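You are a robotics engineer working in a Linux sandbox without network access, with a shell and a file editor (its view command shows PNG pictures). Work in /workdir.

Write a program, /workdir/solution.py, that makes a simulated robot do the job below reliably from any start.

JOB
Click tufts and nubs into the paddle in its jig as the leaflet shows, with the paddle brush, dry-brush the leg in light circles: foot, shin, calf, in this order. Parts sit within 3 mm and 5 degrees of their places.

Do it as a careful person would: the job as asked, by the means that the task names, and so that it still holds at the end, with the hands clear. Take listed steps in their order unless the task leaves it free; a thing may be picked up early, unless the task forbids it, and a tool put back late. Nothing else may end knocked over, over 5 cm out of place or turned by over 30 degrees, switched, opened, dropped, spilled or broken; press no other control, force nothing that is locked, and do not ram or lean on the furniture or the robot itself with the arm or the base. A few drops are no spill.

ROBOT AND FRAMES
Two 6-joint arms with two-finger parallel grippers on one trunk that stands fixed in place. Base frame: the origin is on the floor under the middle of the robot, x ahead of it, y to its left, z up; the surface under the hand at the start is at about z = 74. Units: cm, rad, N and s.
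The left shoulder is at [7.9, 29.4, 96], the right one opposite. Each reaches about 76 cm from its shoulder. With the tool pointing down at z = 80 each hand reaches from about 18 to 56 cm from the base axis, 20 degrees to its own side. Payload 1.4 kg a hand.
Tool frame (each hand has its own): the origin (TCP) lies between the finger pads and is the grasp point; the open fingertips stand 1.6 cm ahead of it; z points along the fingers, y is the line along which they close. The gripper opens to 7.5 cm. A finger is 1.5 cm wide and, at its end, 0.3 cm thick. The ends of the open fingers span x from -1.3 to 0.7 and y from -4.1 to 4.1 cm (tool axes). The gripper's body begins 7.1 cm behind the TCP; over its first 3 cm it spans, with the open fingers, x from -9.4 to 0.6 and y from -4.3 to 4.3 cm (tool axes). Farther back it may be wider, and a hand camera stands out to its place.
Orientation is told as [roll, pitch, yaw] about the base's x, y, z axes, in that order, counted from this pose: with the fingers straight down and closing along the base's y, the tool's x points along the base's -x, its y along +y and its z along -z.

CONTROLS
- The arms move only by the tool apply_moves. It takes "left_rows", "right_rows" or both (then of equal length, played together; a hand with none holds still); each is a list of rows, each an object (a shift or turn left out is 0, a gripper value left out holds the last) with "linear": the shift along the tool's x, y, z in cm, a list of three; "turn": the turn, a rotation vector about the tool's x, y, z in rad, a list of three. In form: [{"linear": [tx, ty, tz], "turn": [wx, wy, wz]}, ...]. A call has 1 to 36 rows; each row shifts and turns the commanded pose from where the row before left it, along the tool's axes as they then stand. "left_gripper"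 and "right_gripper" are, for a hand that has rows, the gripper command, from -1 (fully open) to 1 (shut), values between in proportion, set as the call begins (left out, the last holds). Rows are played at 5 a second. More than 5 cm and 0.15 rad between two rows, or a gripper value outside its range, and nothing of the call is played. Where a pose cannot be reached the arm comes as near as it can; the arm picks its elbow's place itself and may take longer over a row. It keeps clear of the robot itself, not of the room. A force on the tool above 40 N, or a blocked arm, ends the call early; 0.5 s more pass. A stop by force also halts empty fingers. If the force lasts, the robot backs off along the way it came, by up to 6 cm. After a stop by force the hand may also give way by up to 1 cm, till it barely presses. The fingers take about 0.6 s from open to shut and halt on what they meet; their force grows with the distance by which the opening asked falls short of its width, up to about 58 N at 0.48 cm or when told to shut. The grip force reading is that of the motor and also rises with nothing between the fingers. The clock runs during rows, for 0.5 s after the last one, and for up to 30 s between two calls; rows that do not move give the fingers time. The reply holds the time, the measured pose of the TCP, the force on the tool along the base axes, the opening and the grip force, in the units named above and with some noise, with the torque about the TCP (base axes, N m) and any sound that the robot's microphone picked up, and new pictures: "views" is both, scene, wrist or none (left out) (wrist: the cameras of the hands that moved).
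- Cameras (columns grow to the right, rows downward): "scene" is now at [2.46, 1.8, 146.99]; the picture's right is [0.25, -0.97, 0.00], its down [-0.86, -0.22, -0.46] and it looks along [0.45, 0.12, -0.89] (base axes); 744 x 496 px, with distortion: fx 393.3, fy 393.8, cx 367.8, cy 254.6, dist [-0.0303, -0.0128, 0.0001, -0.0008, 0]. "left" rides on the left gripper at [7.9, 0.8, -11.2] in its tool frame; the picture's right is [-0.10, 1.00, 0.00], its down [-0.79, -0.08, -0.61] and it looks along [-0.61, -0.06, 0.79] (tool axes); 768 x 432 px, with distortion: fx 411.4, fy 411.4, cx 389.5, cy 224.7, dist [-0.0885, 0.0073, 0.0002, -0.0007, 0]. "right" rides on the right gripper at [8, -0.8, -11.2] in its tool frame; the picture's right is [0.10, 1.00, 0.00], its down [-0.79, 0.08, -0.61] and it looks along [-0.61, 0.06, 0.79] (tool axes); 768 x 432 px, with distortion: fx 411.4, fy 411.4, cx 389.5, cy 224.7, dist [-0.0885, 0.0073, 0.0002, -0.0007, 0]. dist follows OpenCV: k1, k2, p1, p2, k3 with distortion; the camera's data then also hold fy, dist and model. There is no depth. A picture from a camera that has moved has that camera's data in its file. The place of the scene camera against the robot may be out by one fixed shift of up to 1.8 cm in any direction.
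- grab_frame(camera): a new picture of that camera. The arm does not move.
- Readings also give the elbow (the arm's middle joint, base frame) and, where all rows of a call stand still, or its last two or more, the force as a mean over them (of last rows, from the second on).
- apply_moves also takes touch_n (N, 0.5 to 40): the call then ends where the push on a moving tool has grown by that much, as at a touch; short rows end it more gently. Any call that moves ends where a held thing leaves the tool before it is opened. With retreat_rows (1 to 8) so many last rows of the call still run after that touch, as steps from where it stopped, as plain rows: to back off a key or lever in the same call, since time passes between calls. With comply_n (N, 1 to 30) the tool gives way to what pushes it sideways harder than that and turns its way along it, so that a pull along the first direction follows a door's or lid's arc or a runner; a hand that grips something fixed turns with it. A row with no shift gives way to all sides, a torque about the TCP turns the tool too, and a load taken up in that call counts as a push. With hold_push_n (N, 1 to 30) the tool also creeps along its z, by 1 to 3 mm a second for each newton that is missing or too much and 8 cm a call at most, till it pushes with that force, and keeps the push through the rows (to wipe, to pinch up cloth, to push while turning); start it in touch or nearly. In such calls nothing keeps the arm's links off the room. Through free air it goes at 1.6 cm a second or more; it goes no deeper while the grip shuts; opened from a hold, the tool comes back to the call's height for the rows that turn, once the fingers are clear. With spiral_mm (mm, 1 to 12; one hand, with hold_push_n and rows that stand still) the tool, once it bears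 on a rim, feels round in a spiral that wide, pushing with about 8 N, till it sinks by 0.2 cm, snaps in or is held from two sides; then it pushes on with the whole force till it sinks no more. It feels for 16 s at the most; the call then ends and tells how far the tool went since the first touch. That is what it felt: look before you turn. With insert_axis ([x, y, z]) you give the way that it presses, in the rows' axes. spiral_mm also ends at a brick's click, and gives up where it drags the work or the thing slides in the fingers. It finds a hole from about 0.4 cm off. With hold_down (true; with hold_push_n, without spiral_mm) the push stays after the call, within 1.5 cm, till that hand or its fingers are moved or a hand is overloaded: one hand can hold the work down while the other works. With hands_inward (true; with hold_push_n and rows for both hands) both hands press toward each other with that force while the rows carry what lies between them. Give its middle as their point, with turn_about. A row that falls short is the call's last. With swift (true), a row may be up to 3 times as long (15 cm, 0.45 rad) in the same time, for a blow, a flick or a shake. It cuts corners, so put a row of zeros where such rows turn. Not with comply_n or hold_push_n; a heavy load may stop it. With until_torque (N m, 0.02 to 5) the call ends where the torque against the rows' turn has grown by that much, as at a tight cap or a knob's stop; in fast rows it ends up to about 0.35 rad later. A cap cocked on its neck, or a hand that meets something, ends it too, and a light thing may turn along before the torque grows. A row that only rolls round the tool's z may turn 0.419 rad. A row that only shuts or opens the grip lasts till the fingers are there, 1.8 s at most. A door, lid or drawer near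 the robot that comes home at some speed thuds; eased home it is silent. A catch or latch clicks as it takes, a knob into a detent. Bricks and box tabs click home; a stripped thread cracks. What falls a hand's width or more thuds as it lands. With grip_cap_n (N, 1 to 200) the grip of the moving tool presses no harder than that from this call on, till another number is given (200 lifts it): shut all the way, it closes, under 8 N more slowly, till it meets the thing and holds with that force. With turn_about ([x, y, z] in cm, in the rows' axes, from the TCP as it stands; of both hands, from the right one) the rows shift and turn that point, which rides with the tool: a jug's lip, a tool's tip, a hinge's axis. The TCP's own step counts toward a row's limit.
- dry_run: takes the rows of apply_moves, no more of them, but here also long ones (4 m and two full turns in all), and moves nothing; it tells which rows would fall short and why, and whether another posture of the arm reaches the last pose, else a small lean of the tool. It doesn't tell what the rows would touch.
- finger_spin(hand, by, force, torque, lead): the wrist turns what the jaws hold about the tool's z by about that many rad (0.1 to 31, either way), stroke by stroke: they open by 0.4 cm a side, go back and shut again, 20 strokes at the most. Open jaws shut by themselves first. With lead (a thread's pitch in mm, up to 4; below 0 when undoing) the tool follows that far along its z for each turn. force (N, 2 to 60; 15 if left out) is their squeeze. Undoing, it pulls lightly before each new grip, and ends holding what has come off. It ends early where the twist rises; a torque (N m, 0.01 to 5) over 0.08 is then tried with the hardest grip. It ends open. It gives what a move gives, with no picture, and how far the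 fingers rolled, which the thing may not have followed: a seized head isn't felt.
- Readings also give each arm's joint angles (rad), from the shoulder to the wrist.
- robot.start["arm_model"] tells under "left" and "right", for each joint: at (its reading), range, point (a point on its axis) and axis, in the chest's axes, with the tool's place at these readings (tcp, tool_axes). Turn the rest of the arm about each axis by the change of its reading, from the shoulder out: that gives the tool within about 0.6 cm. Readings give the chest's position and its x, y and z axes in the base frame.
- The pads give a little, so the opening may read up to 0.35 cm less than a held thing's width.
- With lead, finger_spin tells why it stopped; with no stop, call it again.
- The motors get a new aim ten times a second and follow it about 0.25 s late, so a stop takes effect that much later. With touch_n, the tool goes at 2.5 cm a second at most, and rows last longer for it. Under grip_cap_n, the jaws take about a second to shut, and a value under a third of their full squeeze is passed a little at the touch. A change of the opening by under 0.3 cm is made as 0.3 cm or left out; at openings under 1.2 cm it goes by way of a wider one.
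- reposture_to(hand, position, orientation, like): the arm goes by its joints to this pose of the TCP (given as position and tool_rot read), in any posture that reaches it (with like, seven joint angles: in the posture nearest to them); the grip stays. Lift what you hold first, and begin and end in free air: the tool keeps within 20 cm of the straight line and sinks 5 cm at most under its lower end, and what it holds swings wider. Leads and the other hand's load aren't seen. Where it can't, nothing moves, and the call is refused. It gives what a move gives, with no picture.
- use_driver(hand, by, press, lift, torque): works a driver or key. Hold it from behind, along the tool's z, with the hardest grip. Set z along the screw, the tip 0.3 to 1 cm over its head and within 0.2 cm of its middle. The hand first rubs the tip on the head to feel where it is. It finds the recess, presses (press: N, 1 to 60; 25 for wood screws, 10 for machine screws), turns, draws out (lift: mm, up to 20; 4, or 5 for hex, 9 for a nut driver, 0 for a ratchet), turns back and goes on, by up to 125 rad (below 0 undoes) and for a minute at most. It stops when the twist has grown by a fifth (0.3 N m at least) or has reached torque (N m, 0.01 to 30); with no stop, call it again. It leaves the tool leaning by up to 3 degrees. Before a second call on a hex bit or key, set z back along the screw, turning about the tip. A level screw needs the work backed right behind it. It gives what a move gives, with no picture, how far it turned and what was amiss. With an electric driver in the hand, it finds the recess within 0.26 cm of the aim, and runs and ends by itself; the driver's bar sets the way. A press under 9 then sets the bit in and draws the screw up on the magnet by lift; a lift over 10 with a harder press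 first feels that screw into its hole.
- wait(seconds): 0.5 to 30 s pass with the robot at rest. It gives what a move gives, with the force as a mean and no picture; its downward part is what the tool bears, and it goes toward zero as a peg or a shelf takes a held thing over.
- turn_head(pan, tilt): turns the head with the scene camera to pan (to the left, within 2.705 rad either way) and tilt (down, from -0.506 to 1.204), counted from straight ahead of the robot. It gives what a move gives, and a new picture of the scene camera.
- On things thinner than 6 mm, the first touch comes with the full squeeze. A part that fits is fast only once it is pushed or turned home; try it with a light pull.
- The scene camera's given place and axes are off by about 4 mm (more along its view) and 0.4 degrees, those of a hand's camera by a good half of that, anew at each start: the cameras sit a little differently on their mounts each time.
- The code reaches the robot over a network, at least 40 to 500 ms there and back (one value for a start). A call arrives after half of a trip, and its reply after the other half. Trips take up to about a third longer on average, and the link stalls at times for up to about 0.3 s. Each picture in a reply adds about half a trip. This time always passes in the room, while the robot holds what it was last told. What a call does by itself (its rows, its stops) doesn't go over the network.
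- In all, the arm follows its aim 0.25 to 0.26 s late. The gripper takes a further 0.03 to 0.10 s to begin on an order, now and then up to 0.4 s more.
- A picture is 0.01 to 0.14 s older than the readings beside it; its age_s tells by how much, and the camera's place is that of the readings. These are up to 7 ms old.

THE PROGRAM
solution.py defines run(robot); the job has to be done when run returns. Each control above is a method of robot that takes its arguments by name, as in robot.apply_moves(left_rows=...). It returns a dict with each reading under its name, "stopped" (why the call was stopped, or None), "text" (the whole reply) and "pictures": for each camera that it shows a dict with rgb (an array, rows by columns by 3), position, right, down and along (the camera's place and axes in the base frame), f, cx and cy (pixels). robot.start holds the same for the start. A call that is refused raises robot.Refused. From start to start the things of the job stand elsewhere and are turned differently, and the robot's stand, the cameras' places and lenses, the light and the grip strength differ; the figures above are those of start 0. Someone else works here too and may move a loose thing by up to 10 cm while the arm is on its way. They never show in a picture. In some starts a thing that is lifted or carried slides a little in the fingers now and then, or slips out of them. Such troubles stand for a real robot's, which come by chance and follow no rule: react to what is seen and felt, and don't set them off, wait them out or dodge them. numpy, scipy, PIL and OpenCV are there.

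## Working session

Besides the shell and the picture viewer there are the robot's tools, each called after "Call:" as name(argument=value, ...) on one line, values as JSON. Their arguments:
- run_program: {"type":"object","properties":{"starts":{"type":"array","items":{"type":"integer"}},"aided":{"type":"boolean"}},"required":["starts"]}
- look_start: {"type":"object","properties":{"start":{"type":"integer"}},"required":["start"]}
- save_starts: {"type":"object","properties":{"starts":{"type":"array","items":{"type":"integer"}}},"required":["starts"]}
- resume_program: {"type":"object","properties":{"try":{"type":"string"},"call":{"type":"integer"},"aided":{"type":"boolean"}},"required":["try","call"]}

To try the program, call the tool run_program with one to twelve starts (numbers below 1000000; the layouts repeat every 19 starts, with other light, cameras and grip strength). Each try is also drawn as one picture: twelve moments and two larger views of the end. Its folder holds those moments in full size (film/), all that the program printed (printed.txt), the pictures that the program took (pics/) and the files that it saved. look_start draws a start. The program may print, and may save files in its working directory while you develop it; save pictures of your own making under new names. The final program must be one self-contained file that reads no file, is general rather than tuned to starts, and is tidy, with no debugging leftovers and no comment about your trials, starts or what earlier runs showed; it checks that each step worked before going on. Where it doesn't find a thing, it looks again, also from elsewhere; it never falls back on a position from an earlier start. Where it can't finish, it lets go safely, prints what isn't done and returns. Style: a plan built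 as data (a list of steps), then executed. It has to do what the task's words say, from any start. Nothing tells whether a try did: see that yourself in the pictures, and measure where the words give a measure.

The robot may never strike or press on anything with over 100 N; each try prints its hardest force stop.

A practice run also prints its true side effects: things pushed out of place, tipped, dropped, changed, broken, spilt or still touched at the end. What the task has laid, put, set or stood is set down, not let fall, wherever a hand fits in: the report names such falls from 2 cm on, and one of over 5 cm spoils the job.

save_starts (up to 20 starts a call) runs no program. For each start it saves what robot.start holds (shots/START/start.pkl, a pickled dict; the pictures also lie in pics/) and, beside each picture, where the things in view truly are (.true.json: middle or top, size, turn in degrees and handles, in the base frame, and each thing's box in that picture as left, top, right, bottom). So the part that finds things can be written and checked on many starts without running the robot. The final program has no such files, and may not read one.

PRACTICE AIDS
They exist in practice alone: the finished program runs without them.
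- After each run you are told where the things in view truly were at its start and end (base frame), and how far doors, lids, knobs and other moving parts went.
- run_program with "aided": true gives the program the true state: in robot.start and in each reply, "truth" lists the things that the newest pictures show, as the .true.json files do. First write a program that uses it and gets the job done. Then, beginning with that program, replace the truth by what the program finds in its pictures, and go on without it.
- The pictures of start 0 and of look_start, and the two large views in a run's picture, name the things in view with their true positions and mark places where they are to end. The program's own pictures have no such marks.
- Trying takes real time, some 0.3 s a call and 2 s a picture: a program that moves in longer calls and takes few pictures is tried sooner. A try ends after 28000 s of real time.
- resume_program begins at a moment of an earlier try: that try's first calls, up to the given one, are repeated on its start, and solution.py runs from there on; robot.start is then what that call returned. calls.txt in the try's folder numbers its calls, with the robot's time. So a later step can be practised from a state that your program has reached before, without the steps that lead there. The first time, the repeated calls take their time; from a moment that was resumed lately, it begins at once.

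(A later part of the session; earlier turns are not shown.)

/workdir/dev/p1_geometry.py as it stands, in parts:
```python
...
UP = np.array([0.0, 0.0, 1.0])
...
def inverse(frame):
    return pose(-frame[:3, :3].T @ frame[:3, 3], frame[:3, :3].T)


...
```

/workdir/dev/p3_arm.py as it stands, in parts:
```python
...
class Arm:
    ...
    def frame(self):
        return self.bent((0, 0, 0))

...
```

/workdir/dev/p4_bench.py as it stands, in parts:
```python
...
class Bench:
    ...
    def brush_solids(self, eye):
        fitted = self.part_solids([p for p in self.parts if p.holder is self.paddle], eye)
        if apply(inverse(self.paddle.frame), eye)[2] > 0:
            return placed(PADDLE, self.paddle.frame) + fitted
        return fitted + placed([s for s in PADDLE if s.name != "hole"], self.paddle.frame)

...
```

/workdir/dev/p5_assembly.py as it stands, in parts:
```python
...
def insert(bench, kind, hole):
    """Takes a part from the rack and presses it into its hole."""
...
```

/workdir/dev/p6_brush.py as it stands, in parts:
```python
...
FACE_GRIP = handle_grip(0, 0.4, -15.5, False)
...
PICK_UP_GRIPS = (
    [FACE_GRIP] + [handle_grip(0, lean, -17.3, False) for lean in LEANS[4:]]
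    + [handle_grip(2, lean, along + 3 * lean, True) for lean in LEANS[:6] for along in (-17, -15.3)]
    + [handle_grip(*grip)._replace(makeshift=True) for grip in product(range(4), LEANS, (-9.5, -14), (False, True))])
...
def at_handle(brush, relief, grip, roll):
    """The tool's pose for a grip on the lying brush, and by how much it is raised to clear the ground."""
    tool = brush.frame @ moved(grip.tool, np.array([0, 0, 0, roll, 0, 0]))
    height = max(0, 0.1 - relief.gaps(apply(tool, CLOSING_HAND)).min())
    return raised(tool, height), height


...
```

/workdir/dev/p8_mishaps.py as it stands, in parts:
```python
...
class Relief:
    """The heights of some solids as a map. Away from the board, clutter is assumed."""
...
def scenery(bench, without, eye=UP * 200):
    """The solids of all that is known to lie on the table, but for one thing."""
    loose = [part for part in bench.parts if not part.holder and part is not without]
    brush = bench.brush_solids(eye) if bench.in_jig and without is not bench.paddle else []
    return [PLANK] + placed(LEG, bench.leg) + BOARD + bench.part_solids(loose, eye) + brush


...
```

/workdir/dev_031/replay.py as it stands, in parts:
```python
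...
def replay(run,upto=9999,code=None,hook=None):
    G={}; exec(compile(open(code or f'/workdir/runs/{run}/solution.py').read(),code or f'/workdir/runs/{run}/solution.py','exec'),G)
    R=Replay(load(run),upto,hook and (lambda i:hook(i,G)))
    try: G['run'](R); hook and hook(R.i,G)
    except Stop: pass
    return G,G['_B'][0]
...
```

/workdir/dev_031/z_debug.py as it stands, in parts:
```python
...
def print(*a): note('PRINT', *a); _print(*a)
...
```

View /workdir/v/a.png

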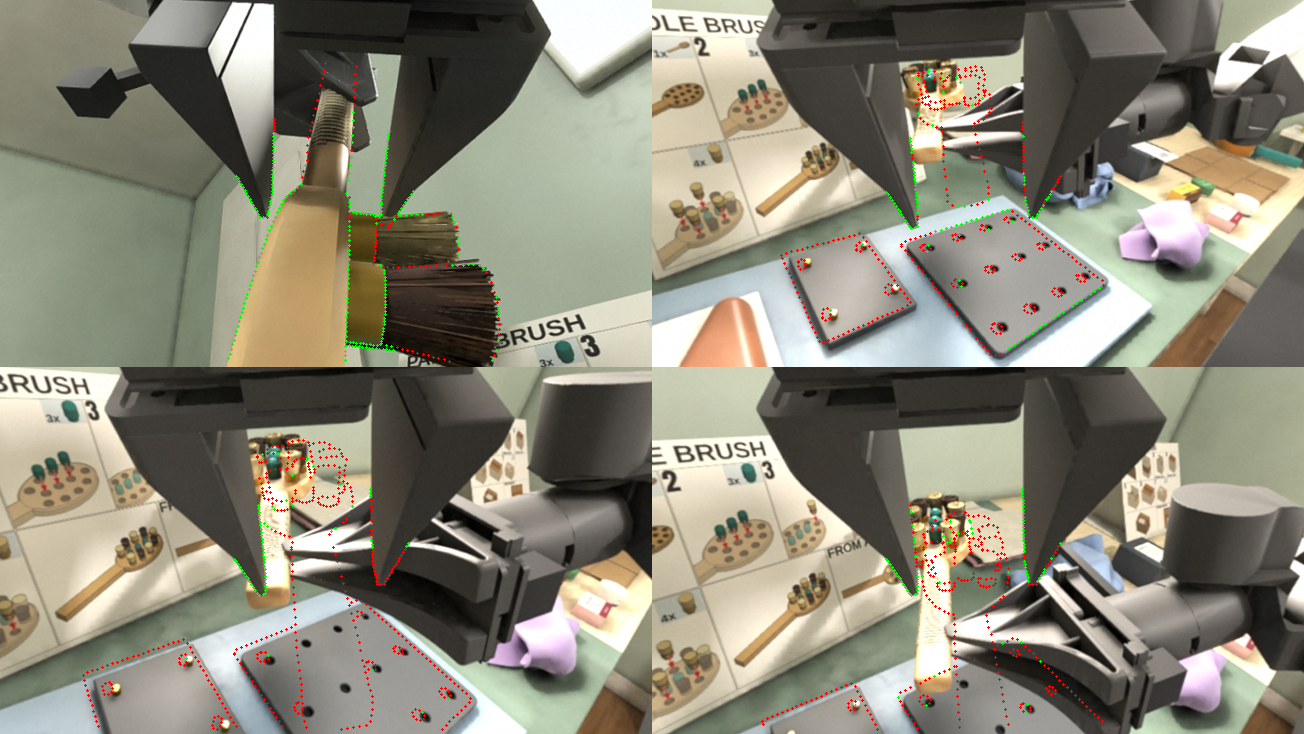

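```bash
cd /workdir; ls runs/033_start205/pics | grep png | sed -n '/18[0-9]_\|19[0-9]_/p' | tr '\n' ' '; cat dev/replay.py | head -40
```

```text
180_left.png 181_left.png 182_left.png 183_left.png 186_right.png 189_left.png 190_left.png 191_left.png 192_left.png 193_left.png 194_left.png """load(run) -> log with pictures; replay(run, upto) -> (namespace, bench) state just after call #upto was processed (old code of that run)."""
import pickle, glob, json, numpy as np, sys, time
from PIL import Image
class Lazy(dict):
    def __missing__(s,k):
        if k!='rgb': raise KeyError(k)
        return np.array(Image.open(s['file']).convert('RGB'))
def load(run):
    d=f'/workdir/runs/{run}'; L=pickle.load(open(d+'/log.pkl','rb'))
    F={c:sorted(glob.glob(f'{d}/pics/*_{c}.png')) for c in ('left','right','scene')}
    for c,k,r in L:
        for cam in r['pictures']: r['pictures'][cam]=Lazy(r['pictures'][cam],file=F[cam].pop(0) if F[cam] else None)
    return L
class Stop(BaseException): pass
class Replay:
    class Refused(Exception): pass
    def __init__(s,L,upto,hook=None): s.L,s.i,s.upto,s.start,s.hook=L,0,upto,L[0][2],hook
    def __getattr__(s,n):
        def f(**k):
            if s.hook: s.hook(s.i)
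            if s.i>=min(s.upto,len(s.L)-1): raise Stop
            s.i+=1; return s.L[s.i][2]
        return f
def replay(run,upto=9999,code=None,hook=None):
    G={}; exec(compile(open(code or f'/workdir/runs/{run}/solution.py').read(),code or f'/workdir/runs/{run}/solution.py','exec'),G)
    R=Replay(load(run),upto,hook and (lambda i:hook(i,G)))
    try: G['run'](R); hook and hook(R.i,G)
    except Stop: pass
    return G,G['_B'][0]
def draw(G,b,solids=None,s=2,crop=(140,0,640,300)):
    import cv2
    v=b.view; scene=G['placed'](solids or sum(b.layers(),[]),G['inverse'](b.viewer.camera))
    o=v.outline(scene,4,'board'); t,c=v.edges(o,2)
    im=cv2.resize(v.rgb,None,fx=s,fy=s,interpolation=cv2.INTER_CUBIC)
    for p,q,k in zip(o.pixels,t,c):
        cv2.circle(im,tuple(np.round((p+.5)*s-.5).astype(int).tolist()),1,(0,255,0) if k and np.linalg.norm(p-q)<1.5 else (255,0,0),-1)
    return im[int(crop[1]*s):int(crop[3]*s),int(crop[0]*s):int(crop[2]*s)][::-1,::-1]
def sheet(ims,cols=2,out='/workdir/v/a.png'):
    while len(ims)%cols: ims=ims+[ims[0]*0]
    Image.fromarray(np.vstack([np.hstack(ims[i:i+cols]) for i in range(0,len(ims),cols)])).save(out)
```

```bash
cd /workdir; sed -n 40,80p dev/replay.py; time python3 dev/replay.py 2 0.85 full 033_start205:192,193,194 033_start207:204
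```

```text
    Image.fromarray(np.vstack([np.hstack(ims[i:i+cols]) for i in range(0,len(ims),cols)])).save(out)
if __name__=='__main__':   # replay.py cols scale crop|full run:call,call ...
    cols,sc=int(sys.argv[1]),float(sys.argv[2]); crop=(0,0,768,432) if sys.argv[3]=='full' else tuple(map(int,sys.argv[3].split(','))); ims=[]
    for a in sys.argv[4:]:
        run,c=a.split(':'); c=list(map(int,c.split(',')))
        replay(run,max(c),hook=lambda i,G: i in c and ims.append(draw(G,G['_B'][0],None,sc,crop)))
    sheet(ims,cols)
real	0m52.710s
user	0m52.729s
sys	0m1.104s
```

View /workdir/v/a.png

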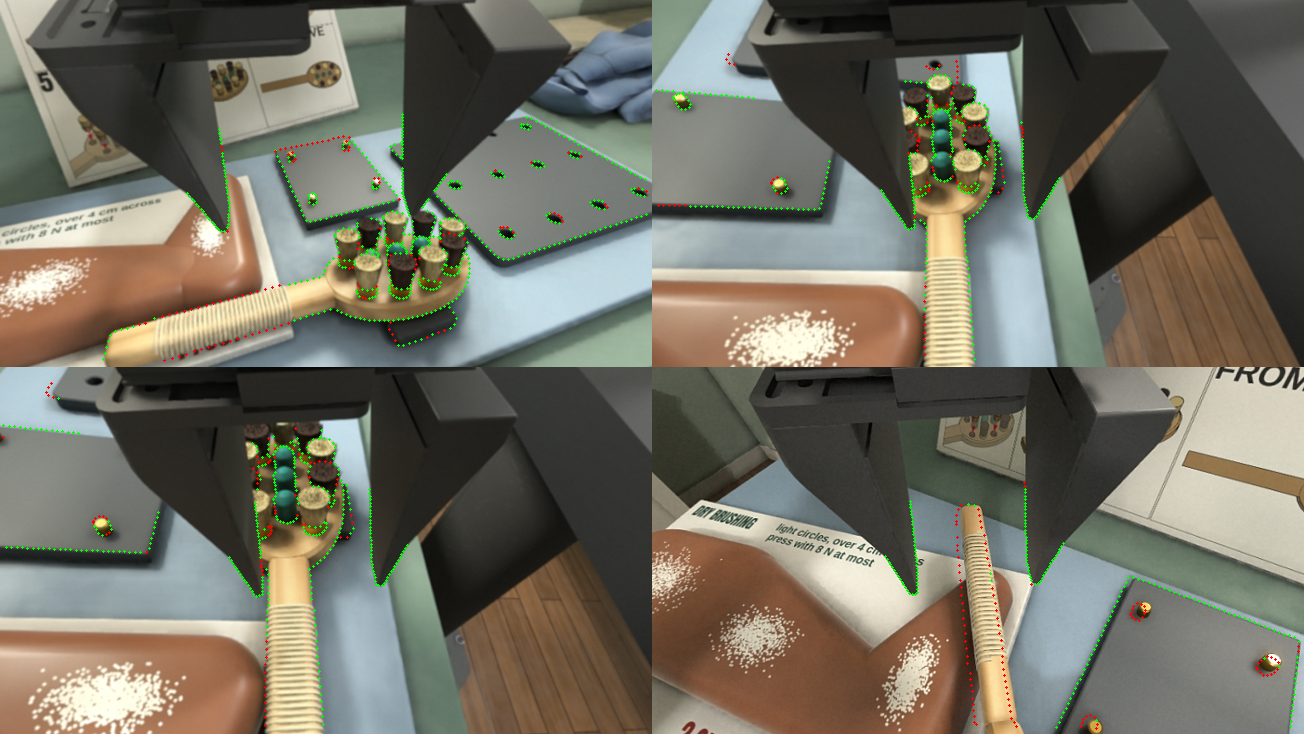

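```bash
cd /workdir; cat > dev/an48.py <<'E'
import sys; sys.path.insert(0,'dev')
from replay import *
import pickle
np.set_printoptions(precision=2,suppress=True)
for run,c in (('033_start205',195),('033_start207',206)):
    G,b=replay(run,c)
    globals().update({k:v for k,v in G.items() if not k.startswith('__') and k not in('run','replay','load')})
    brush=b.paddle
    relief = Relief(scenery(b, brush) + [s for s in b.brush_solids(UP) if s.name not in ("handle", "cord")])
    print(run,'tool in brush',(inverse(brush.frame)@b.left.frame)[:3], 'brush',brush.frame[:3])
    opts=[]
    for grip, roll in product(PICK_UP_GRIPS, (0, 0.2, -0.2, 0.4, -0.4)):
        if brush.frame[2, :3] @ grip.way > 0.5:
            tool, height = at_handle(brush, relief, grip, roll)
            cost = height + 3 * abs(roll) + 0.7 * (grip is not FACE_GRIP) + 3 * grip.makeshift - 0.3 * grip.tool[0, 2]
            opts.append((cost,height,roll,grip.makeshift,grip.tool[0,3],grip.tool[0,2],grip.tool[0,0]))
    for o in sorted(opts)[:25]: print(np.array(o))
E
python3 dev/an48.py 2>&1 | tail -80 | cut -c1-200
```

```text
033_start205 tool in brush [[-1.00 -0.01 0.00 -9.69]
 [-0.01 1.00 0.00 -0.70]
 [-0.00 0.00 -1.00 2.88]] brush [[-0.01 0.98 0.20 -14.91]
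 [-1.00 0.00 -0.05 0.36]
 [-0.05 -0.20 0.98 77.82]]
[3.48 3.60 0.00 0.00 -15.50 0.39 -0.92]
[3.59 3.11 0.20 0.00 -15.50 0.39 -0.92]
[3.69 2.61 0.40 0.00 -15.50 0.39 -0.92]
[4.02 3.49 0.00 0.00 -17.30 0.56 -0.83]
[4.09 3.51 0.00 0.00 -17.30 0.39 -0.92]
[4.11 3.47 0.00 0.00 -17.30 0.20 -0.98]
[4.13 3.00 0.20 0.00 -17.30 0.56 -0.83]
[4.20 3.02 0.20 0.00 -17.30 0.39 -0.92]
[4.22 2.98 0.20 0.00 -17.30 0.20 -0.98]
[4.23 2.50 0.40 0.00 -17.30 0.56 -0.83]
[4.31 2.52 0.40 0.00 -17.30 0.39 -0.92]
[4.32 2.48 0.40 0.00 -17.30 0.20 -0.98]
[4.49 4.00 -0.20 0.00 -15.50 0.39 -0.92]
[5.03 3.90 -0.20 0.00 -17.30 0.56 -0.83]
[5.10 3.92 -0.20 0.00 -17.30 0.39 -0.92]
[5.12 3.87 -0.20 0.00 -17.30 0.20 -0.98]
[5.14 4.05 -0.40 0.00 -15.50 0.39 -0.92]
[5.42 3.69 -0.40 0.00 -17.30 0.56 -0.83]
[5.50 3.72 -0.40 0.00 -17.30 0.39 -0.92]
[5.56 3.71 -0.40 0.00 -17.30 0.20 -0.98]
[6.24 2.71 0.00 1.00 -9.50 0.56 -0.83]
[6.28 2.15 0.20 1.00 -9.50 0.56 -0.83]
[6.31 1.53 0.40 1.00 -9.50 0.39 -0.92]
[6.38 1.65 0.40 1.00 -9.50 0.56 -0.83]
[6.44 2.86 0.00 1.00 -9.50 0.39 -0.92]
033_start207 tool in brush [[1.00 0.00 -0.03 -9.58]
 [0.03 0.03 1.00 -0.64]
 [0.01 -1.00 0.03 -0.81]] brush [[-0.77 -0.06 0.64 -11.02]
 [-0.64 0.16 -0.75 3.27]
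 [-0.06 -0.99 -0.16 79.09]]
[4.51 0.98 0.00 1.00 -9.50 0.56 -0.83]
[4.54 1.01 0.00 1.00 -14.00 0.56 -0.83]
[4.58 0.99 0.00 1.00 -9.50 0.39 -0.92]
[4.59 0.95 0.00 1.00 -9.50 0.20 -0.98]
[4.61 0.91 0.00 1.00 -9.50 0.00 1.00]
[4.61 1.02 0.00 1.00 -14.00 0.39 -0.92]
[4.62 0.98 0.00 1.00 -14.00 0.20 -0.98]
[4.63 0.99 0.00 1.00 -9.50 0.20 0.98]
[4.65 0.95 0.00 1.00 -14.00 0.00 -1.00]
[4.66 1.13 0.00 1.00 -9.50 0.56 0.83]
[4.68 1.09 0.00 1.00 -9.50 0.39 0.92]
[4.69 1.16 0.00 1.00 -14.00 0.56 0.83]
[4.71 1.12 0.00 1.00 -14.00 0.39 0.92]
[4.74 0.98 0.00 1.00 -9.50 -0.20 0.98]
[4.77 1.01 0.00 1.00 -14.00 -0.20 0.98]
[4.79 1.09 0.00 1.00 -14.00 0.00 1.00]
[4.81 0.99 0.00 1.00 -9.50 -0.39 0.92]
[4.84 1.02 0.00 1.00 -14.00 -0.39 0.92]
[4.85 1.09 0.00 1.00 -14.00 -0.20 -0.98]
[4.87 1.23 0.00 1.00 -14.00 0.20 0.98]
[4.88 0.75 -0.20 1.00 -9.50 0.56 -0.83]
[4.95 0.76 -0.20 1.00 -9.50 0.39 -0.92]
[4.96 0.72 -0.20 1.00 -9.50 0.20 -0.98]
[4.98 0.68 -0.20 1.00 -9.50 0.00 1.00]
[5.00 0.76 -0.20 1.00 -9.50 0.20 0.98]
```

```bash
cd /workdir; cat dev/p3_arm.py dev/p4_bench.py
```

```text
# ---------------------------------------------------------------- the arms

JOINTS = [0, 1, 3, 4, 5, 6]           # the third reading belongs to no joint
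FINGERTIP = np.array([0, 0, 1.55])
WIDE, EMPTY = 7.5, 0.6                # the widest opening, and one that holds nothing
PLAY = np.array([0.008, 0.012, 0, 0, 0, 0])          # a turn that takes up the shoulder's play
GIVE = 0.01 / np.array([270, 270, 270, 28, 20, 20])  # how far each joint gives, rad per N cm


class Link:
    """The robot's controls and its newest readings."""

    def __init__(self, robot):
        self.robot, self.reply = robot, robot.start
        self.clicks = 0                 # parts heard to snap in, less those heard to pop out

    def __call__(self, control, **arguments):
        try:
            self.reply = {**self.reply, **getattr(self.robot, control)(**arguments)}
        except self.robot.Refused as refusal:
            raise Failed(f"{control} was refused: {refusal}") from None
        self.clicks += self.reply["text"].count("snap") - self.reply["text"].count("pop")
        return self.reply

    def view(self, camera):
        if camera not in self.reply["pictures"]:
            self("grab_frame", camera=camera)
        return View(self.reply["pictures"][camera])


class Arm:
    """One arm. Goals are true poses in the board's frame; moves are queued, then played."""

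    def __init__(self, link, side):
        self.link, self.side = link, side
        model, chest = link.reply["arm_model"][side], np.array(link.reply["chest position"], float)
        self.zero, self.limits, pivots, axes = (np.array(model[key], float)[JOINTS]
                                                for key in ("at", "range", "point", "axis"))
        self.pivots, self.axes = pivots + chest, axes / norm(axes, axis=1, keepdims=True)
        self.zero_tool = pose(model["tcp"] + chest, Rotation.from_matrix(np.array(model["tool_axes"]).T).as_matrix())
        self.base = pose()              # the robot's base, seen from the board
        self.offsets = np.zeros(6)      # what the true joint angles have beyond their readings
        self.doubt = np.diag(np.r_[0.02, 0.012, 0.012, 0.07, 0.07, 0.07, 1.5, 1.5, 1.0] ** 2)
        self.slack = np.zeros(6)        # what the last picture showed beyond base and offsets
        self.joints = self.aim = self.solve(self.read, self.zero)[0]    # as read and as commanded
        self.goal, self.command, self.rows = None, self.read, []
        self.eye = inverse(self.read) @ link.view(side).frame
        self.seen_from = None           # where the tool was when it last saw the board

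    # ---- readings

    def reading(self, name):
        return np.array(self.link.reply[f"{self.side}_{name}"], float)

    @property
    def read(self):
        axes = Rotation.from_euler("xyz", self.reading("tool_rot")).as_matrix() @ TOOL_DOWN
        return pose(self.reading("position"), axes)

    @property
    def opening(self):
        return float(self.reading("opening"))

    @property
    def push(self):
        """The upward force on the tool, with the joints' friction in it."""
        return self.reading("ft_force")[2]

    @property
    def frame(self):
        return self.bent((0, 0, 0))

    def bent(self, wrist):
        """The tool's pose if the wrist's joints are off by so much more."""
        return moved(self.base @ self.forward(self.joints + self.offsets + (0, 0, 0, *wrist))[0], self.slack)

    @property
    def camera(self):
        return self.frame @ self.eye

    @property
    def fingers(self):
        return placed(finger_solids(self.opening), self.frame)

    @property
    def shoulder(self):
        return apply(self.base, self.pivots[0])

    def bearing(self, place):
        """The heading from the shoulder to a place."""
        return heading_of(place[:2] - self.shoulder[:2])

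    # ---- kinematics

    def forward(self, joints):
        """The tool's pose and Jacobian in the base frame."""
        chain, pivots, axes = pose(), [], []
        for pivot, axis, angle in zip(self.pivots, self.axes, joints - self.zero):
            pivots.append(apply(chain, pivot))
            axes.append(chain[:3, :3] @ axis)
            turn = chain[:3, :3] @ rot(axis * angle)
            chain = pose(pivots[-1] - turn @ pivot, turn)
        tool = chain @ self.zero_tool
        return tool, np.hstack([np.cross(axes, tool[:3, 3] - pivots), axes]).T

    def solve(self, tool, joints, offsets=0.0, margin=0.0):
        """The joint readings that come nearest to a pose in the base frame, and what they lack
        to it. They keep a margin from their limits, and more from a straight elbow."""
        weights = np.array([1, 1, 1, 8, 8, 8])
        low, high = self.limits[:, 0] + margin, self.limits[:, 1] - margin
        low[2] += margin and margin + 0.38
        for _ in range(30):
            reached, jacobian = self.forward(joints + offsets)
            miss, jacobian = gap(reached, tool) * weights, jacobian * weights[:, None]
            for _ in range(2):
                step = np.linalg.solve(jacobian.T @ jacobian + 0.3 * np.eye(6), jacobian.T @ miss)
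                jacobian = jacobian * np.where(step > 0, joints < high, joints > low)
            if norm(step) < 1e-4:
                break
            joints = np.clip(joints + step * min(1, 0.3 / np.abs(step).max()), low, high)
        return joints, miss / weights

    def seed(self, tool):
        """The joint angles from which to solve for a pose in the base frame."""
        if norm(gap(self.command, tool)[3:]) < 1:
            return self.aim
        return np.r_[self.axes[0, 2] * heading_of(tool[:3, 3] - self.pivots[0]), self.zero[1:5], 0]

    def joints_for(self, goal, margin=0.04):
        tool = inverse(self.base) @ moved(goal, -self.slack)
        return self.solve(tool, self.seed(tool), self.offsets, margin)

    def reaches(self, goal):
        """Whether the joints have room to spare there, as they are read and as they truly stand,
        and the arm keeps clear of the trunk."""
        joints, lack = self.joints_for(goal, 0.16)
        truly = pose(self.forward(joints)[0][:3, 3], self.base[:3, :3].T @ goal[:3, :3])
        ahead, aside, _ = apply(truly, (0, 0, -24))
        return (norm(lack) < 0.01 and np.hypot(ahead, max(0, abs(aside) - 8)) > 19 and joints[0] < 1.22
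                and norm(self.solve(truly, joints, margin=0.08)[1]) < 0.01)

    def correct(self, seen):
        """Kalman update of the joint offsets and of the base's place from a seen tool pose."""
        change, base = np.zeros(9), self.base
        for _ in range(3):
            tool, jacobian = self.forward(self.joints + self.offsets + change[:6])
            slopes = np.hstack([np.kron(np.eye(2), base[:3, :3]) @ jacobian, np.eye(6, 3)])
            noise = np.diag(np.repeat([0.15, 0.008], 3) ** 2)
            gain = self.doubt @ slopes.T @ np.linalg.inv(slopes @ self.doubt @ slopes.T + noise)
            change = gain @ (gap(pose(change[6:]) @ base @ tool, seen) + slopes @ change)
        self.offsets, self.base = self.offsets + change[:6], pose(change[6:]) @ base
        self.doubt += np.diag(np.repeat([0.001, 0.006, 0.01], 3) ** 2) - gain @ slopes @ self.doubt
        self.slack = gap(self.base @ self.forward(self.joints + self.offsets)[0], seen)
        self.seen_from = seen[:3, 3]

    # ---- moves

    def queue(self, end, pace=1.0):
        """Rows to a commanded pose, as straight as the arm can go; pace is the share of full speed."""
        start, change = self.command, gap(self.command, end)
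        halfway = self.forward((self.aim + self.solve(end, self.seed(end))[0]) / 2)[0]
        if gap(start, halfway)[3:] @ change[3:] < -1:     # the wrist can't roll the short way round
            change[3:] *= 1 - 2 * np.pi / norm(change[3:])
        count = max(1, int(np.ceil(max(norm(change[:3]) / 4.5, norm(change[3:]) / 0.135) / pace)))
        for share in np.arange(1, count + 1) / count:
            self.step_to(self.solve(moved(start, change * share), self.aim, margin=0.03)[0])
        return self

    def step_to(self, joints):
        self.aim, size = joints, 9
        while size > 1:
            step = gap(pose(), inverse(self.command) @ self.forward(joints)[0])
            size = max(1, norm(step[:3]) / 4.95, norm(step[3:]) / 0.149)
            step = np.r_[np.round(step[:3] / size, 2), np.round(step[3:] / size, 4)]    # as the robot rounds it
            self.command = self.command @ moved(pose(), step)
            self.rows.append({"linear": step[:3].tolist(), "turn": step[3:].tolist()})

    def pause(self, rows=1):
        self.rows += [{"linear": [0, 0, 0]}] * rows
        return self

    def ease_down(self, end, pace):
        """Comes slowly down to a commanded pose, always from the same side, so that the joints'
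        play and friction act the same way each time."""
        start = self.solve(raised(end, 1), self.aim, margin=0.03)[0] - PLAY
        return self.queue(self.forward(start)[0], pace).pause().queue(end, 0.07)

    def to(self, goal, pace=1.0, ease=False):
        joints, lack = self.joints_for(goal)
        if norm(lack[:3]) > 1:
            raise Failed(f"the place is out of the {self.side} arm's reach")
        self.goal = goal
        return (self.ease_down if ease else self.queue)(self.forward(joints)[0], pace)

    def shift(self, way, pace=0.4):
        return self.queue(pose(way @ self.base[:3, :3]) @ self.command, pace)

    def rise(self, height, pace=0.4):
        return self.shift(UP * height, pace)

    def strain(self, force, point=(0, 0, 0)):
        """How far the joints give when a point of the tool exerts a force."""
        tool, jacobian = self.forward(self.joints + self.offsets)
        force = force @ self.base[:3, :3]
        return GIVE * (np.r_[force, np.cross(tool[:3, :3] @ point, force)] @ jacobian)

    def press(self, force, pace=0.15):
        """Adds a force to what the tool exerts on something that stays where it is."""
        return self.queue(self.forward(self.aim + self.strain(force))[0], pace)

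    def wiggle(self, force):
        """Leans with a force to each of four sides in turn."""
        for way in np.array([(1, 0, 0), (-2, 0, 0), (1, 1, 0), (0, -2, 0), (0, 1, 0)]):
            self.press(force * way, 0.3).pause()
        return self

    def nudge(self, goal, point=FINGERTIP, pace=0.15, ease=False, gain=1.0):
        """Changes the command by what a point of the tool lacks to its place at the goal. Of what
        it missed the last goal by, only a share is made good. Small turns only unsettle the arm."""
        way = (self.miss(goal, point) - (1 - gain) * self.miss(self.goal, point)) @ self.base[:3, :3]
        turn = gap(self.frame, goal)[3:] @ self.base[:3, :3]
        axes = rot(turn * (norm(turn) > 0.04)) @ self.command[:3, :3]
        self.goal, end = goal, pose(apply(self.command, point) + way - axes @ point, axes)
        return (self.ease_down if ease else self.queue)(end, pace).pause()

    def play(self, opening=None, **options):
        """Plays the queued rows and sets the opening as they begin."""
        rows, self.rows = self.rows or self.pause().rows, []
        if opening is not None:
            options[self.side + "_gripper"] = float(np.clip(1 - 2 * opening / WIDE, -1, 1))
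        for done in range(0, len(rows), 36):
            reply = self.link("apply_moves", **{self.side + "_rows": rows[done:done + 36]}, **options)
            self.joints = self.solve(self.read, self.reading("joint angles")[JOINTS])[0]
            if reply["stopped"] or "out of reach" in reply["text"]:
                self.command, self.aim = self.read, self.joints
                break
        if reply["stopped"]:
            raise Failed(reply["stopped"].split(";")[0])

    def miss(self, goal, point=FINGERTIP):
        """From where a point of the tool is to where it would be at the goal."""
        return apply(goal, point) - apply(self.frame, point)


# ---------------------------------------------------------------- where everything is

WRIST_BENDS = sorted(product((0, -0.11, 0.11), repeat=3), key=norm)[1:]


class Thing:
    """Something loose. It rides with its holder (an arm or the paddle), if it has one."""

    def __init__(self, kind, frame):
        self.kind, self.holder, self.offset = kind, None, frame
        self.astray = False             # whether it has to be looked for before it is used

    @property
    def frame(self):
        return self.holder.frame @ self.offset if self.holder else self.offset

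    def put(self, frame, holder=None):
        self.holder, self.offset = holder, inverse(holder.frame) @ frame if holder else frame

    def lose(self):
        self.put(self.frame)
        self.astray = True


def level(shift, turn):
    """Shifts and turns, as for leeway(), of something that slides on a level surface."""
    return np.array([shift, shift, 0]), turn * UP


class Bench:
    """What is known of the robot and the things, kept up to date from pictures."""

    def __init__(self, robot):
        self.link = Link(robot)
        self.left, self.right = self.arms = Arm(self.link, "left"), Arm(self.link, "right")
        self.paddle = Thing("paddle", IN_JIG)
        self.parts, self.leg = [], None
        self.filled = {}                # hole name: the part that was clicked into it
        self.grip = None                # how the brush is held
        self.grips_tried = []           # tool poses at which stray parts were gripped
        self.view = self.viewer = None  # the newest hand picture and the arm that took it
        self.base = pose()              # the robot's base, seen from the board, by the head camera

    def other(self, arm):
        return self.right if arm is self.left else self.left

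    @property
    def in_jig(self):
        return not self.paddle.holder and not self.paddle.astray

    def part_solids(self, parts, eye):
        solids = []
        for part in sorted(parts, key=lambda p: -norm((p.frame[:3, 3] - eye) @ self.paddle.frame[:3, :2])):
            pieces = PART[part.kind] if part.holder in self.arms or part.astray else PART[part.kind][1:]
            solids += far_first(placed(pieces, part.frame, part), eye)
        return solids

    def fit(self, solids, origin, freedom, reach=0, behind=(), front=(), **options):
        """Fits solids to the newest hand picture. All is in the board's frame, the result too:
        where the frame origin goes with them. freedom is the arguments of leeway()."""
        camera = self.viewer.camera
        back = inverse(camera)
        fit = self.view.fit(placed(solids, inverse(origin)), back @ origin,
                            np.kron(np.eye(2), back[:3, :3]) @ leeway(*freedom), reach,
                            placed(behind, back), placed(front, back), **options)
        return fit._replace(frame=camera @ fit.frame)

    def brush_solids(self, eye):
        fitted = self.part_solids([p for p in self.parts if p.holder is self.paddle], eye)
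        if apply(inverse(self.paddle.frame), eye)[2] > 0:
            return placed(PADDLE, self.paddle.frame) + fitted
        return fitted + placed([s for s in PADDLE if s.name != "hole"], self.paddle.frame)

    def layers(self):
        """The solids of the board, of the paddle if it lies there, and of the viewing hand."""
        arm = self.viewer
        eye = arm.camera[:3, 3]
        loose, held = (self.part_solids([p for p in self.parts if p.holder is holder], eye) for holder in (None, arm))
        brush, hand = self.brush_solids(eye), arm.fingers + held
        return (BOARD + loose, brush, hand) if self.in_jig else (BOARD + loose, [], brush + hand)

    def look(self, arm):
        """Finds from a new picture where the hand truly is, and how the paddle lies in its jig."""
        self.view, self.viewer = self.link.view(arm.side), arm
        known = int(arm.seen_from is not None and norm(arm.frame[:3, 3] - arm.seen_from) < 40)
        found = (any(self.find_hand(reaches) for reaches in [(15,)] * known + [(60, 9), (120, 21, 9)])
                 or any(self.find_hand((54, 12), wrist) for wrist in WRIST_BENDS * (not known)))
        if not self.in_jig:
            return found
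        if not found:
            before = self.paddle.frame
            for turn in (0, 0.06, -0.06, 0.13, -0.13):
                self.paddle.put(IN_JIG @ pose(axes=rot(UP * turn)))
                if self.find_hand((60, 9)):
                    break
            else:
                self.paddle.put(before)
                return False
        if norm(arm.frame[:2, 3]) < 12:
            board, paddle, hand = self.layers()
            on_board = self.fit(board, IN_JIG, level(0.2, 0.015), 6, front=paddle + hand)
            on_paddle = self.fit(paddle, self.paddle.frame, level(0.2, 0.015), 6, board, hand)
            if min(on_board.support, on_paddle.support) > 0.45:
                self.paddle.put(IN_JIG @ inverse(on_board.frame) @ on_paddle.frame)
                self.find_hand((6,))
        return True

    def find_hand(self, reaches, wrist=(0, 0, 0)):
        arm = self.viewer
        board, paddle, hand = self.layers()
        tool = arm.frame
        shown = tool @ inverse(arm.bent(wrist))
        for reach in reaches:
            fit = self.fit(placed(board + paddle, shown), tool, (1, 0.05), reach, front=hand)
            shown = fit.frame @ inverse(tool) @ shown
        found = fit.support > 0.5 and fit.samples > 90
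        if found:
            arm.correct(inverse(shown) @ tool)
        return found

    def fit_part(self, part, freedom, reach=0):
        """Fits one part, turning it about its head, to the newest hand picture."""
        arm = self.viewer
        eye = arm.camera[:3, 3]
        solids = self.part_solids(self.parts, eye)
        mine = [index for index, solid in enumerate(solids) if solid.name is part]
        behind = BOARD + placed(PADDLE, self.paddle.frame) + solids[:mine[0]] + arm.fingers
        return self.fit(solids[mine[0]:mine[-1] + 1], part.frame, freedom, reach, behind, solids[mine[-1] + 1:],
                        spacing=2.0)


def park(bench, arm, aside=0.6):
    """Takes the hand up and out to its own side."""
    heading = aside * np.sign(arm.pivots[0, 1])
    spot = pose(arm.pivots[0] + rot(UP * heading) @ (26, 0, 6), tool_axes(heading, 0.1))
    if norm(gap(arm.command, spot)) > 1:
        arm.rise(np.clip(spot[2, 3] - 4 - arm.command[2, 3], 0, 6), 0.7).queue(spot).play()


def clear_hands(bench):
    for arm in bench.arms:
        park(bench, arm)


def search_from_above(view, camera, sketch, height):
    """The level pose at which a sketch (solids, lowest first) best matches the picture."""
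    pitch = 0.5
    low, high = sketch[0].points.min(0)[:2], sketch[0].points.max(0)[:2]
    pattern = np.zeros((*np.round((high - low) / pitch).astype(int), 3), np.float32)
    for solid in sketch:
        corners = np.round((solid.points[:, :2] - low)[:, ::-1] / pitch * 8).astype(np.int32)
        cv2.fillConvexPoly(pattern, cv2.convexHull(corners), (CHANNELS @ COLOUR[solid.colour]).tolist(), shift=3)
    middle = camera[:3, 3] + camera[:3, 2] * (height - camera[2, 3]) / camera[2, 2]
    steps = np.arange(-70, 70, pitch)
    grid = np.stack(np.meshgrid(steps, steps, [height], indexing="ij"), -1)[:, :, 0]
    found = []
    for turn in np.arange(-0.8, 0.81, 0.05):
        frame = pose((*middle[:2], 0), rot(UP * turn))
        points = apply(inverse(camera) @ frame, grid)
        points[..., 2] = np.maximum(points[..., 2], 1)
        match = cv2.matchTemplate(view.sample(view.project(points)), pattern, cv2.TM_CCOEFF_NORMED)
        row, column = np.unravel_index(match.argmax(), match.shape)
        found.append((match.max(), frame @ pose((steps[row] - low[0], steps[column] - low[1], 0))))
    return max(found, key=first)[1]


def board_in(view):
    """The board's pose in the head camera's frame, or None."""
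    model = BOARD + masking(placed(PADDLE, IN_JIG))
    sketch = [Solid("board", rounded(-21, 8, -32, 7, BOARD_Z, 0.1), "board", 0)] + model
    frame = inverse(view.frame) @ search_from_above(view, view.frame, sketch, PLATE_Z)
    freedom = leeway(1.5, np.array([0.004, 0.004, 0.05]), frame[:3, :3], -frame[:3, 2] * PLATE_Z)
    for reach in (12, 3):
        fit = view.fit(model, frame, freedom, reach, spacing=2.0)
        frame = fit.frame
    return frame if min(fit.support, fit.by_name.get("rack", 0)) > 0.6 else None


def leg_in(view, board):
    """The leg's pose in the board's frame, from the head camera's picture, or None."""
    sketch = [Solid("board", rounded(-12, 12, -22, 22, 0, 0.1), "board", 0)] + LEG
    frame = board @ raised(search_from_above(view, inverse(board), sketch, SKIN_Z - 1.5), SKIN_Z)
    for reach in (6, 3):
        fit = view.fit(LEG, frame, leeway(*level(1, 0.05), frame[:3, :3]), reach, spacing=2.0)
        frame = fit.frame
    return inverse(board) @ frame if fit.support > 0.6 else None


def overviews(bench):
    """With the hands parked, yields head pictures that show the board, and its pose in each."""
    clear_hands(bench)
    pan, tilt = bench.link.robot.start["head pan, tilt"]
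    for aside, down in ((0, 0), (0.3, -0.1), (-0.3, -0.1), (0.7, -0.2), (-0.7, -0.2), (0, -0.4), (0, 0)):
        bench.link("turn_head", pan=float(pan + aside), tilt=float(min(tilt + down, 1.2)))
        view = bench.link.view("scene")
        board = board_in(view)
        if board is not None:
            seen = view.frame @ board @ IN_JIG
            base = IN_JIG @ inverse(pose(seen[:3, 3], rot(UP * heading_of(seen[:3, 0]))))
            for arm in bench.arms:
                arm.base = base @ inverse(bench.base) @ arm.base
            bench.base = base
            yield view, board
    raise Failed("the head camera doesn't find what it looks for")


def tone(colour):
    return np.log(np.asarray(colour, np.float32) + 15)


def unlike(change):
    """The size of a change of tone; mere brightness counts for less."""
    return norm(change - 0.6 * change.mean(-1, keepdims=True), axis=-1)


def tone_at(view, back, points):
    """The middling tone at some points of the board's frame."""
    pixels = np.clip(view.project(apply(back, points)), 0, view.size - 1)
    return tone(np.median(view.rgb[tuple(np.round(pixels).astype(int).T[::-1])], axis=0))


def find_cameras(bench):
    """Finds from the fingers in its picture where each hand camera truly sits."""
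    for arm in bench.arms:
        view = bench.link.view(arm.side)
        fit = max((view.fit(finger_solids(arm.opening), raised(inverse(arm.eye), farther), leeway(0.17, 0.001), 12,
                            backdrop="plate") for farther in (0, -0.35, 0.35, -0.7, 0.7)), key=support)
        if fit.support < 0.58:
            raise Failed(f"the {arm.side} hand's camera doesn't find the fingers")
        arm.eye = inverse(fit.frame)


def find_board(bench):
    """Finds the board and what stands in the rack."""
    view, board = next(overviews(bench))
    kinds = [kind for kind, _ in LEAFLET]
    tones = [tone_at(view, board, ring(x, y, PLATE_Z + 1.6, 0.25)) - tone_at(view, board, ring(x, y, PLATE_Z, 2.2))
             + tone(COLOUR["plate"]) for x, y in SOCKETS]
    costs = [[unlike(seen - tone(COLOUR[kind])) for kind in kinds] for seen in tones]
    bench.parts = [Thing(kinds[column], pose((*SOCKETS[row], PLATE_Z - PEG)))
                   for row, column in zip(*linear_sum_assignment(costs))]
```

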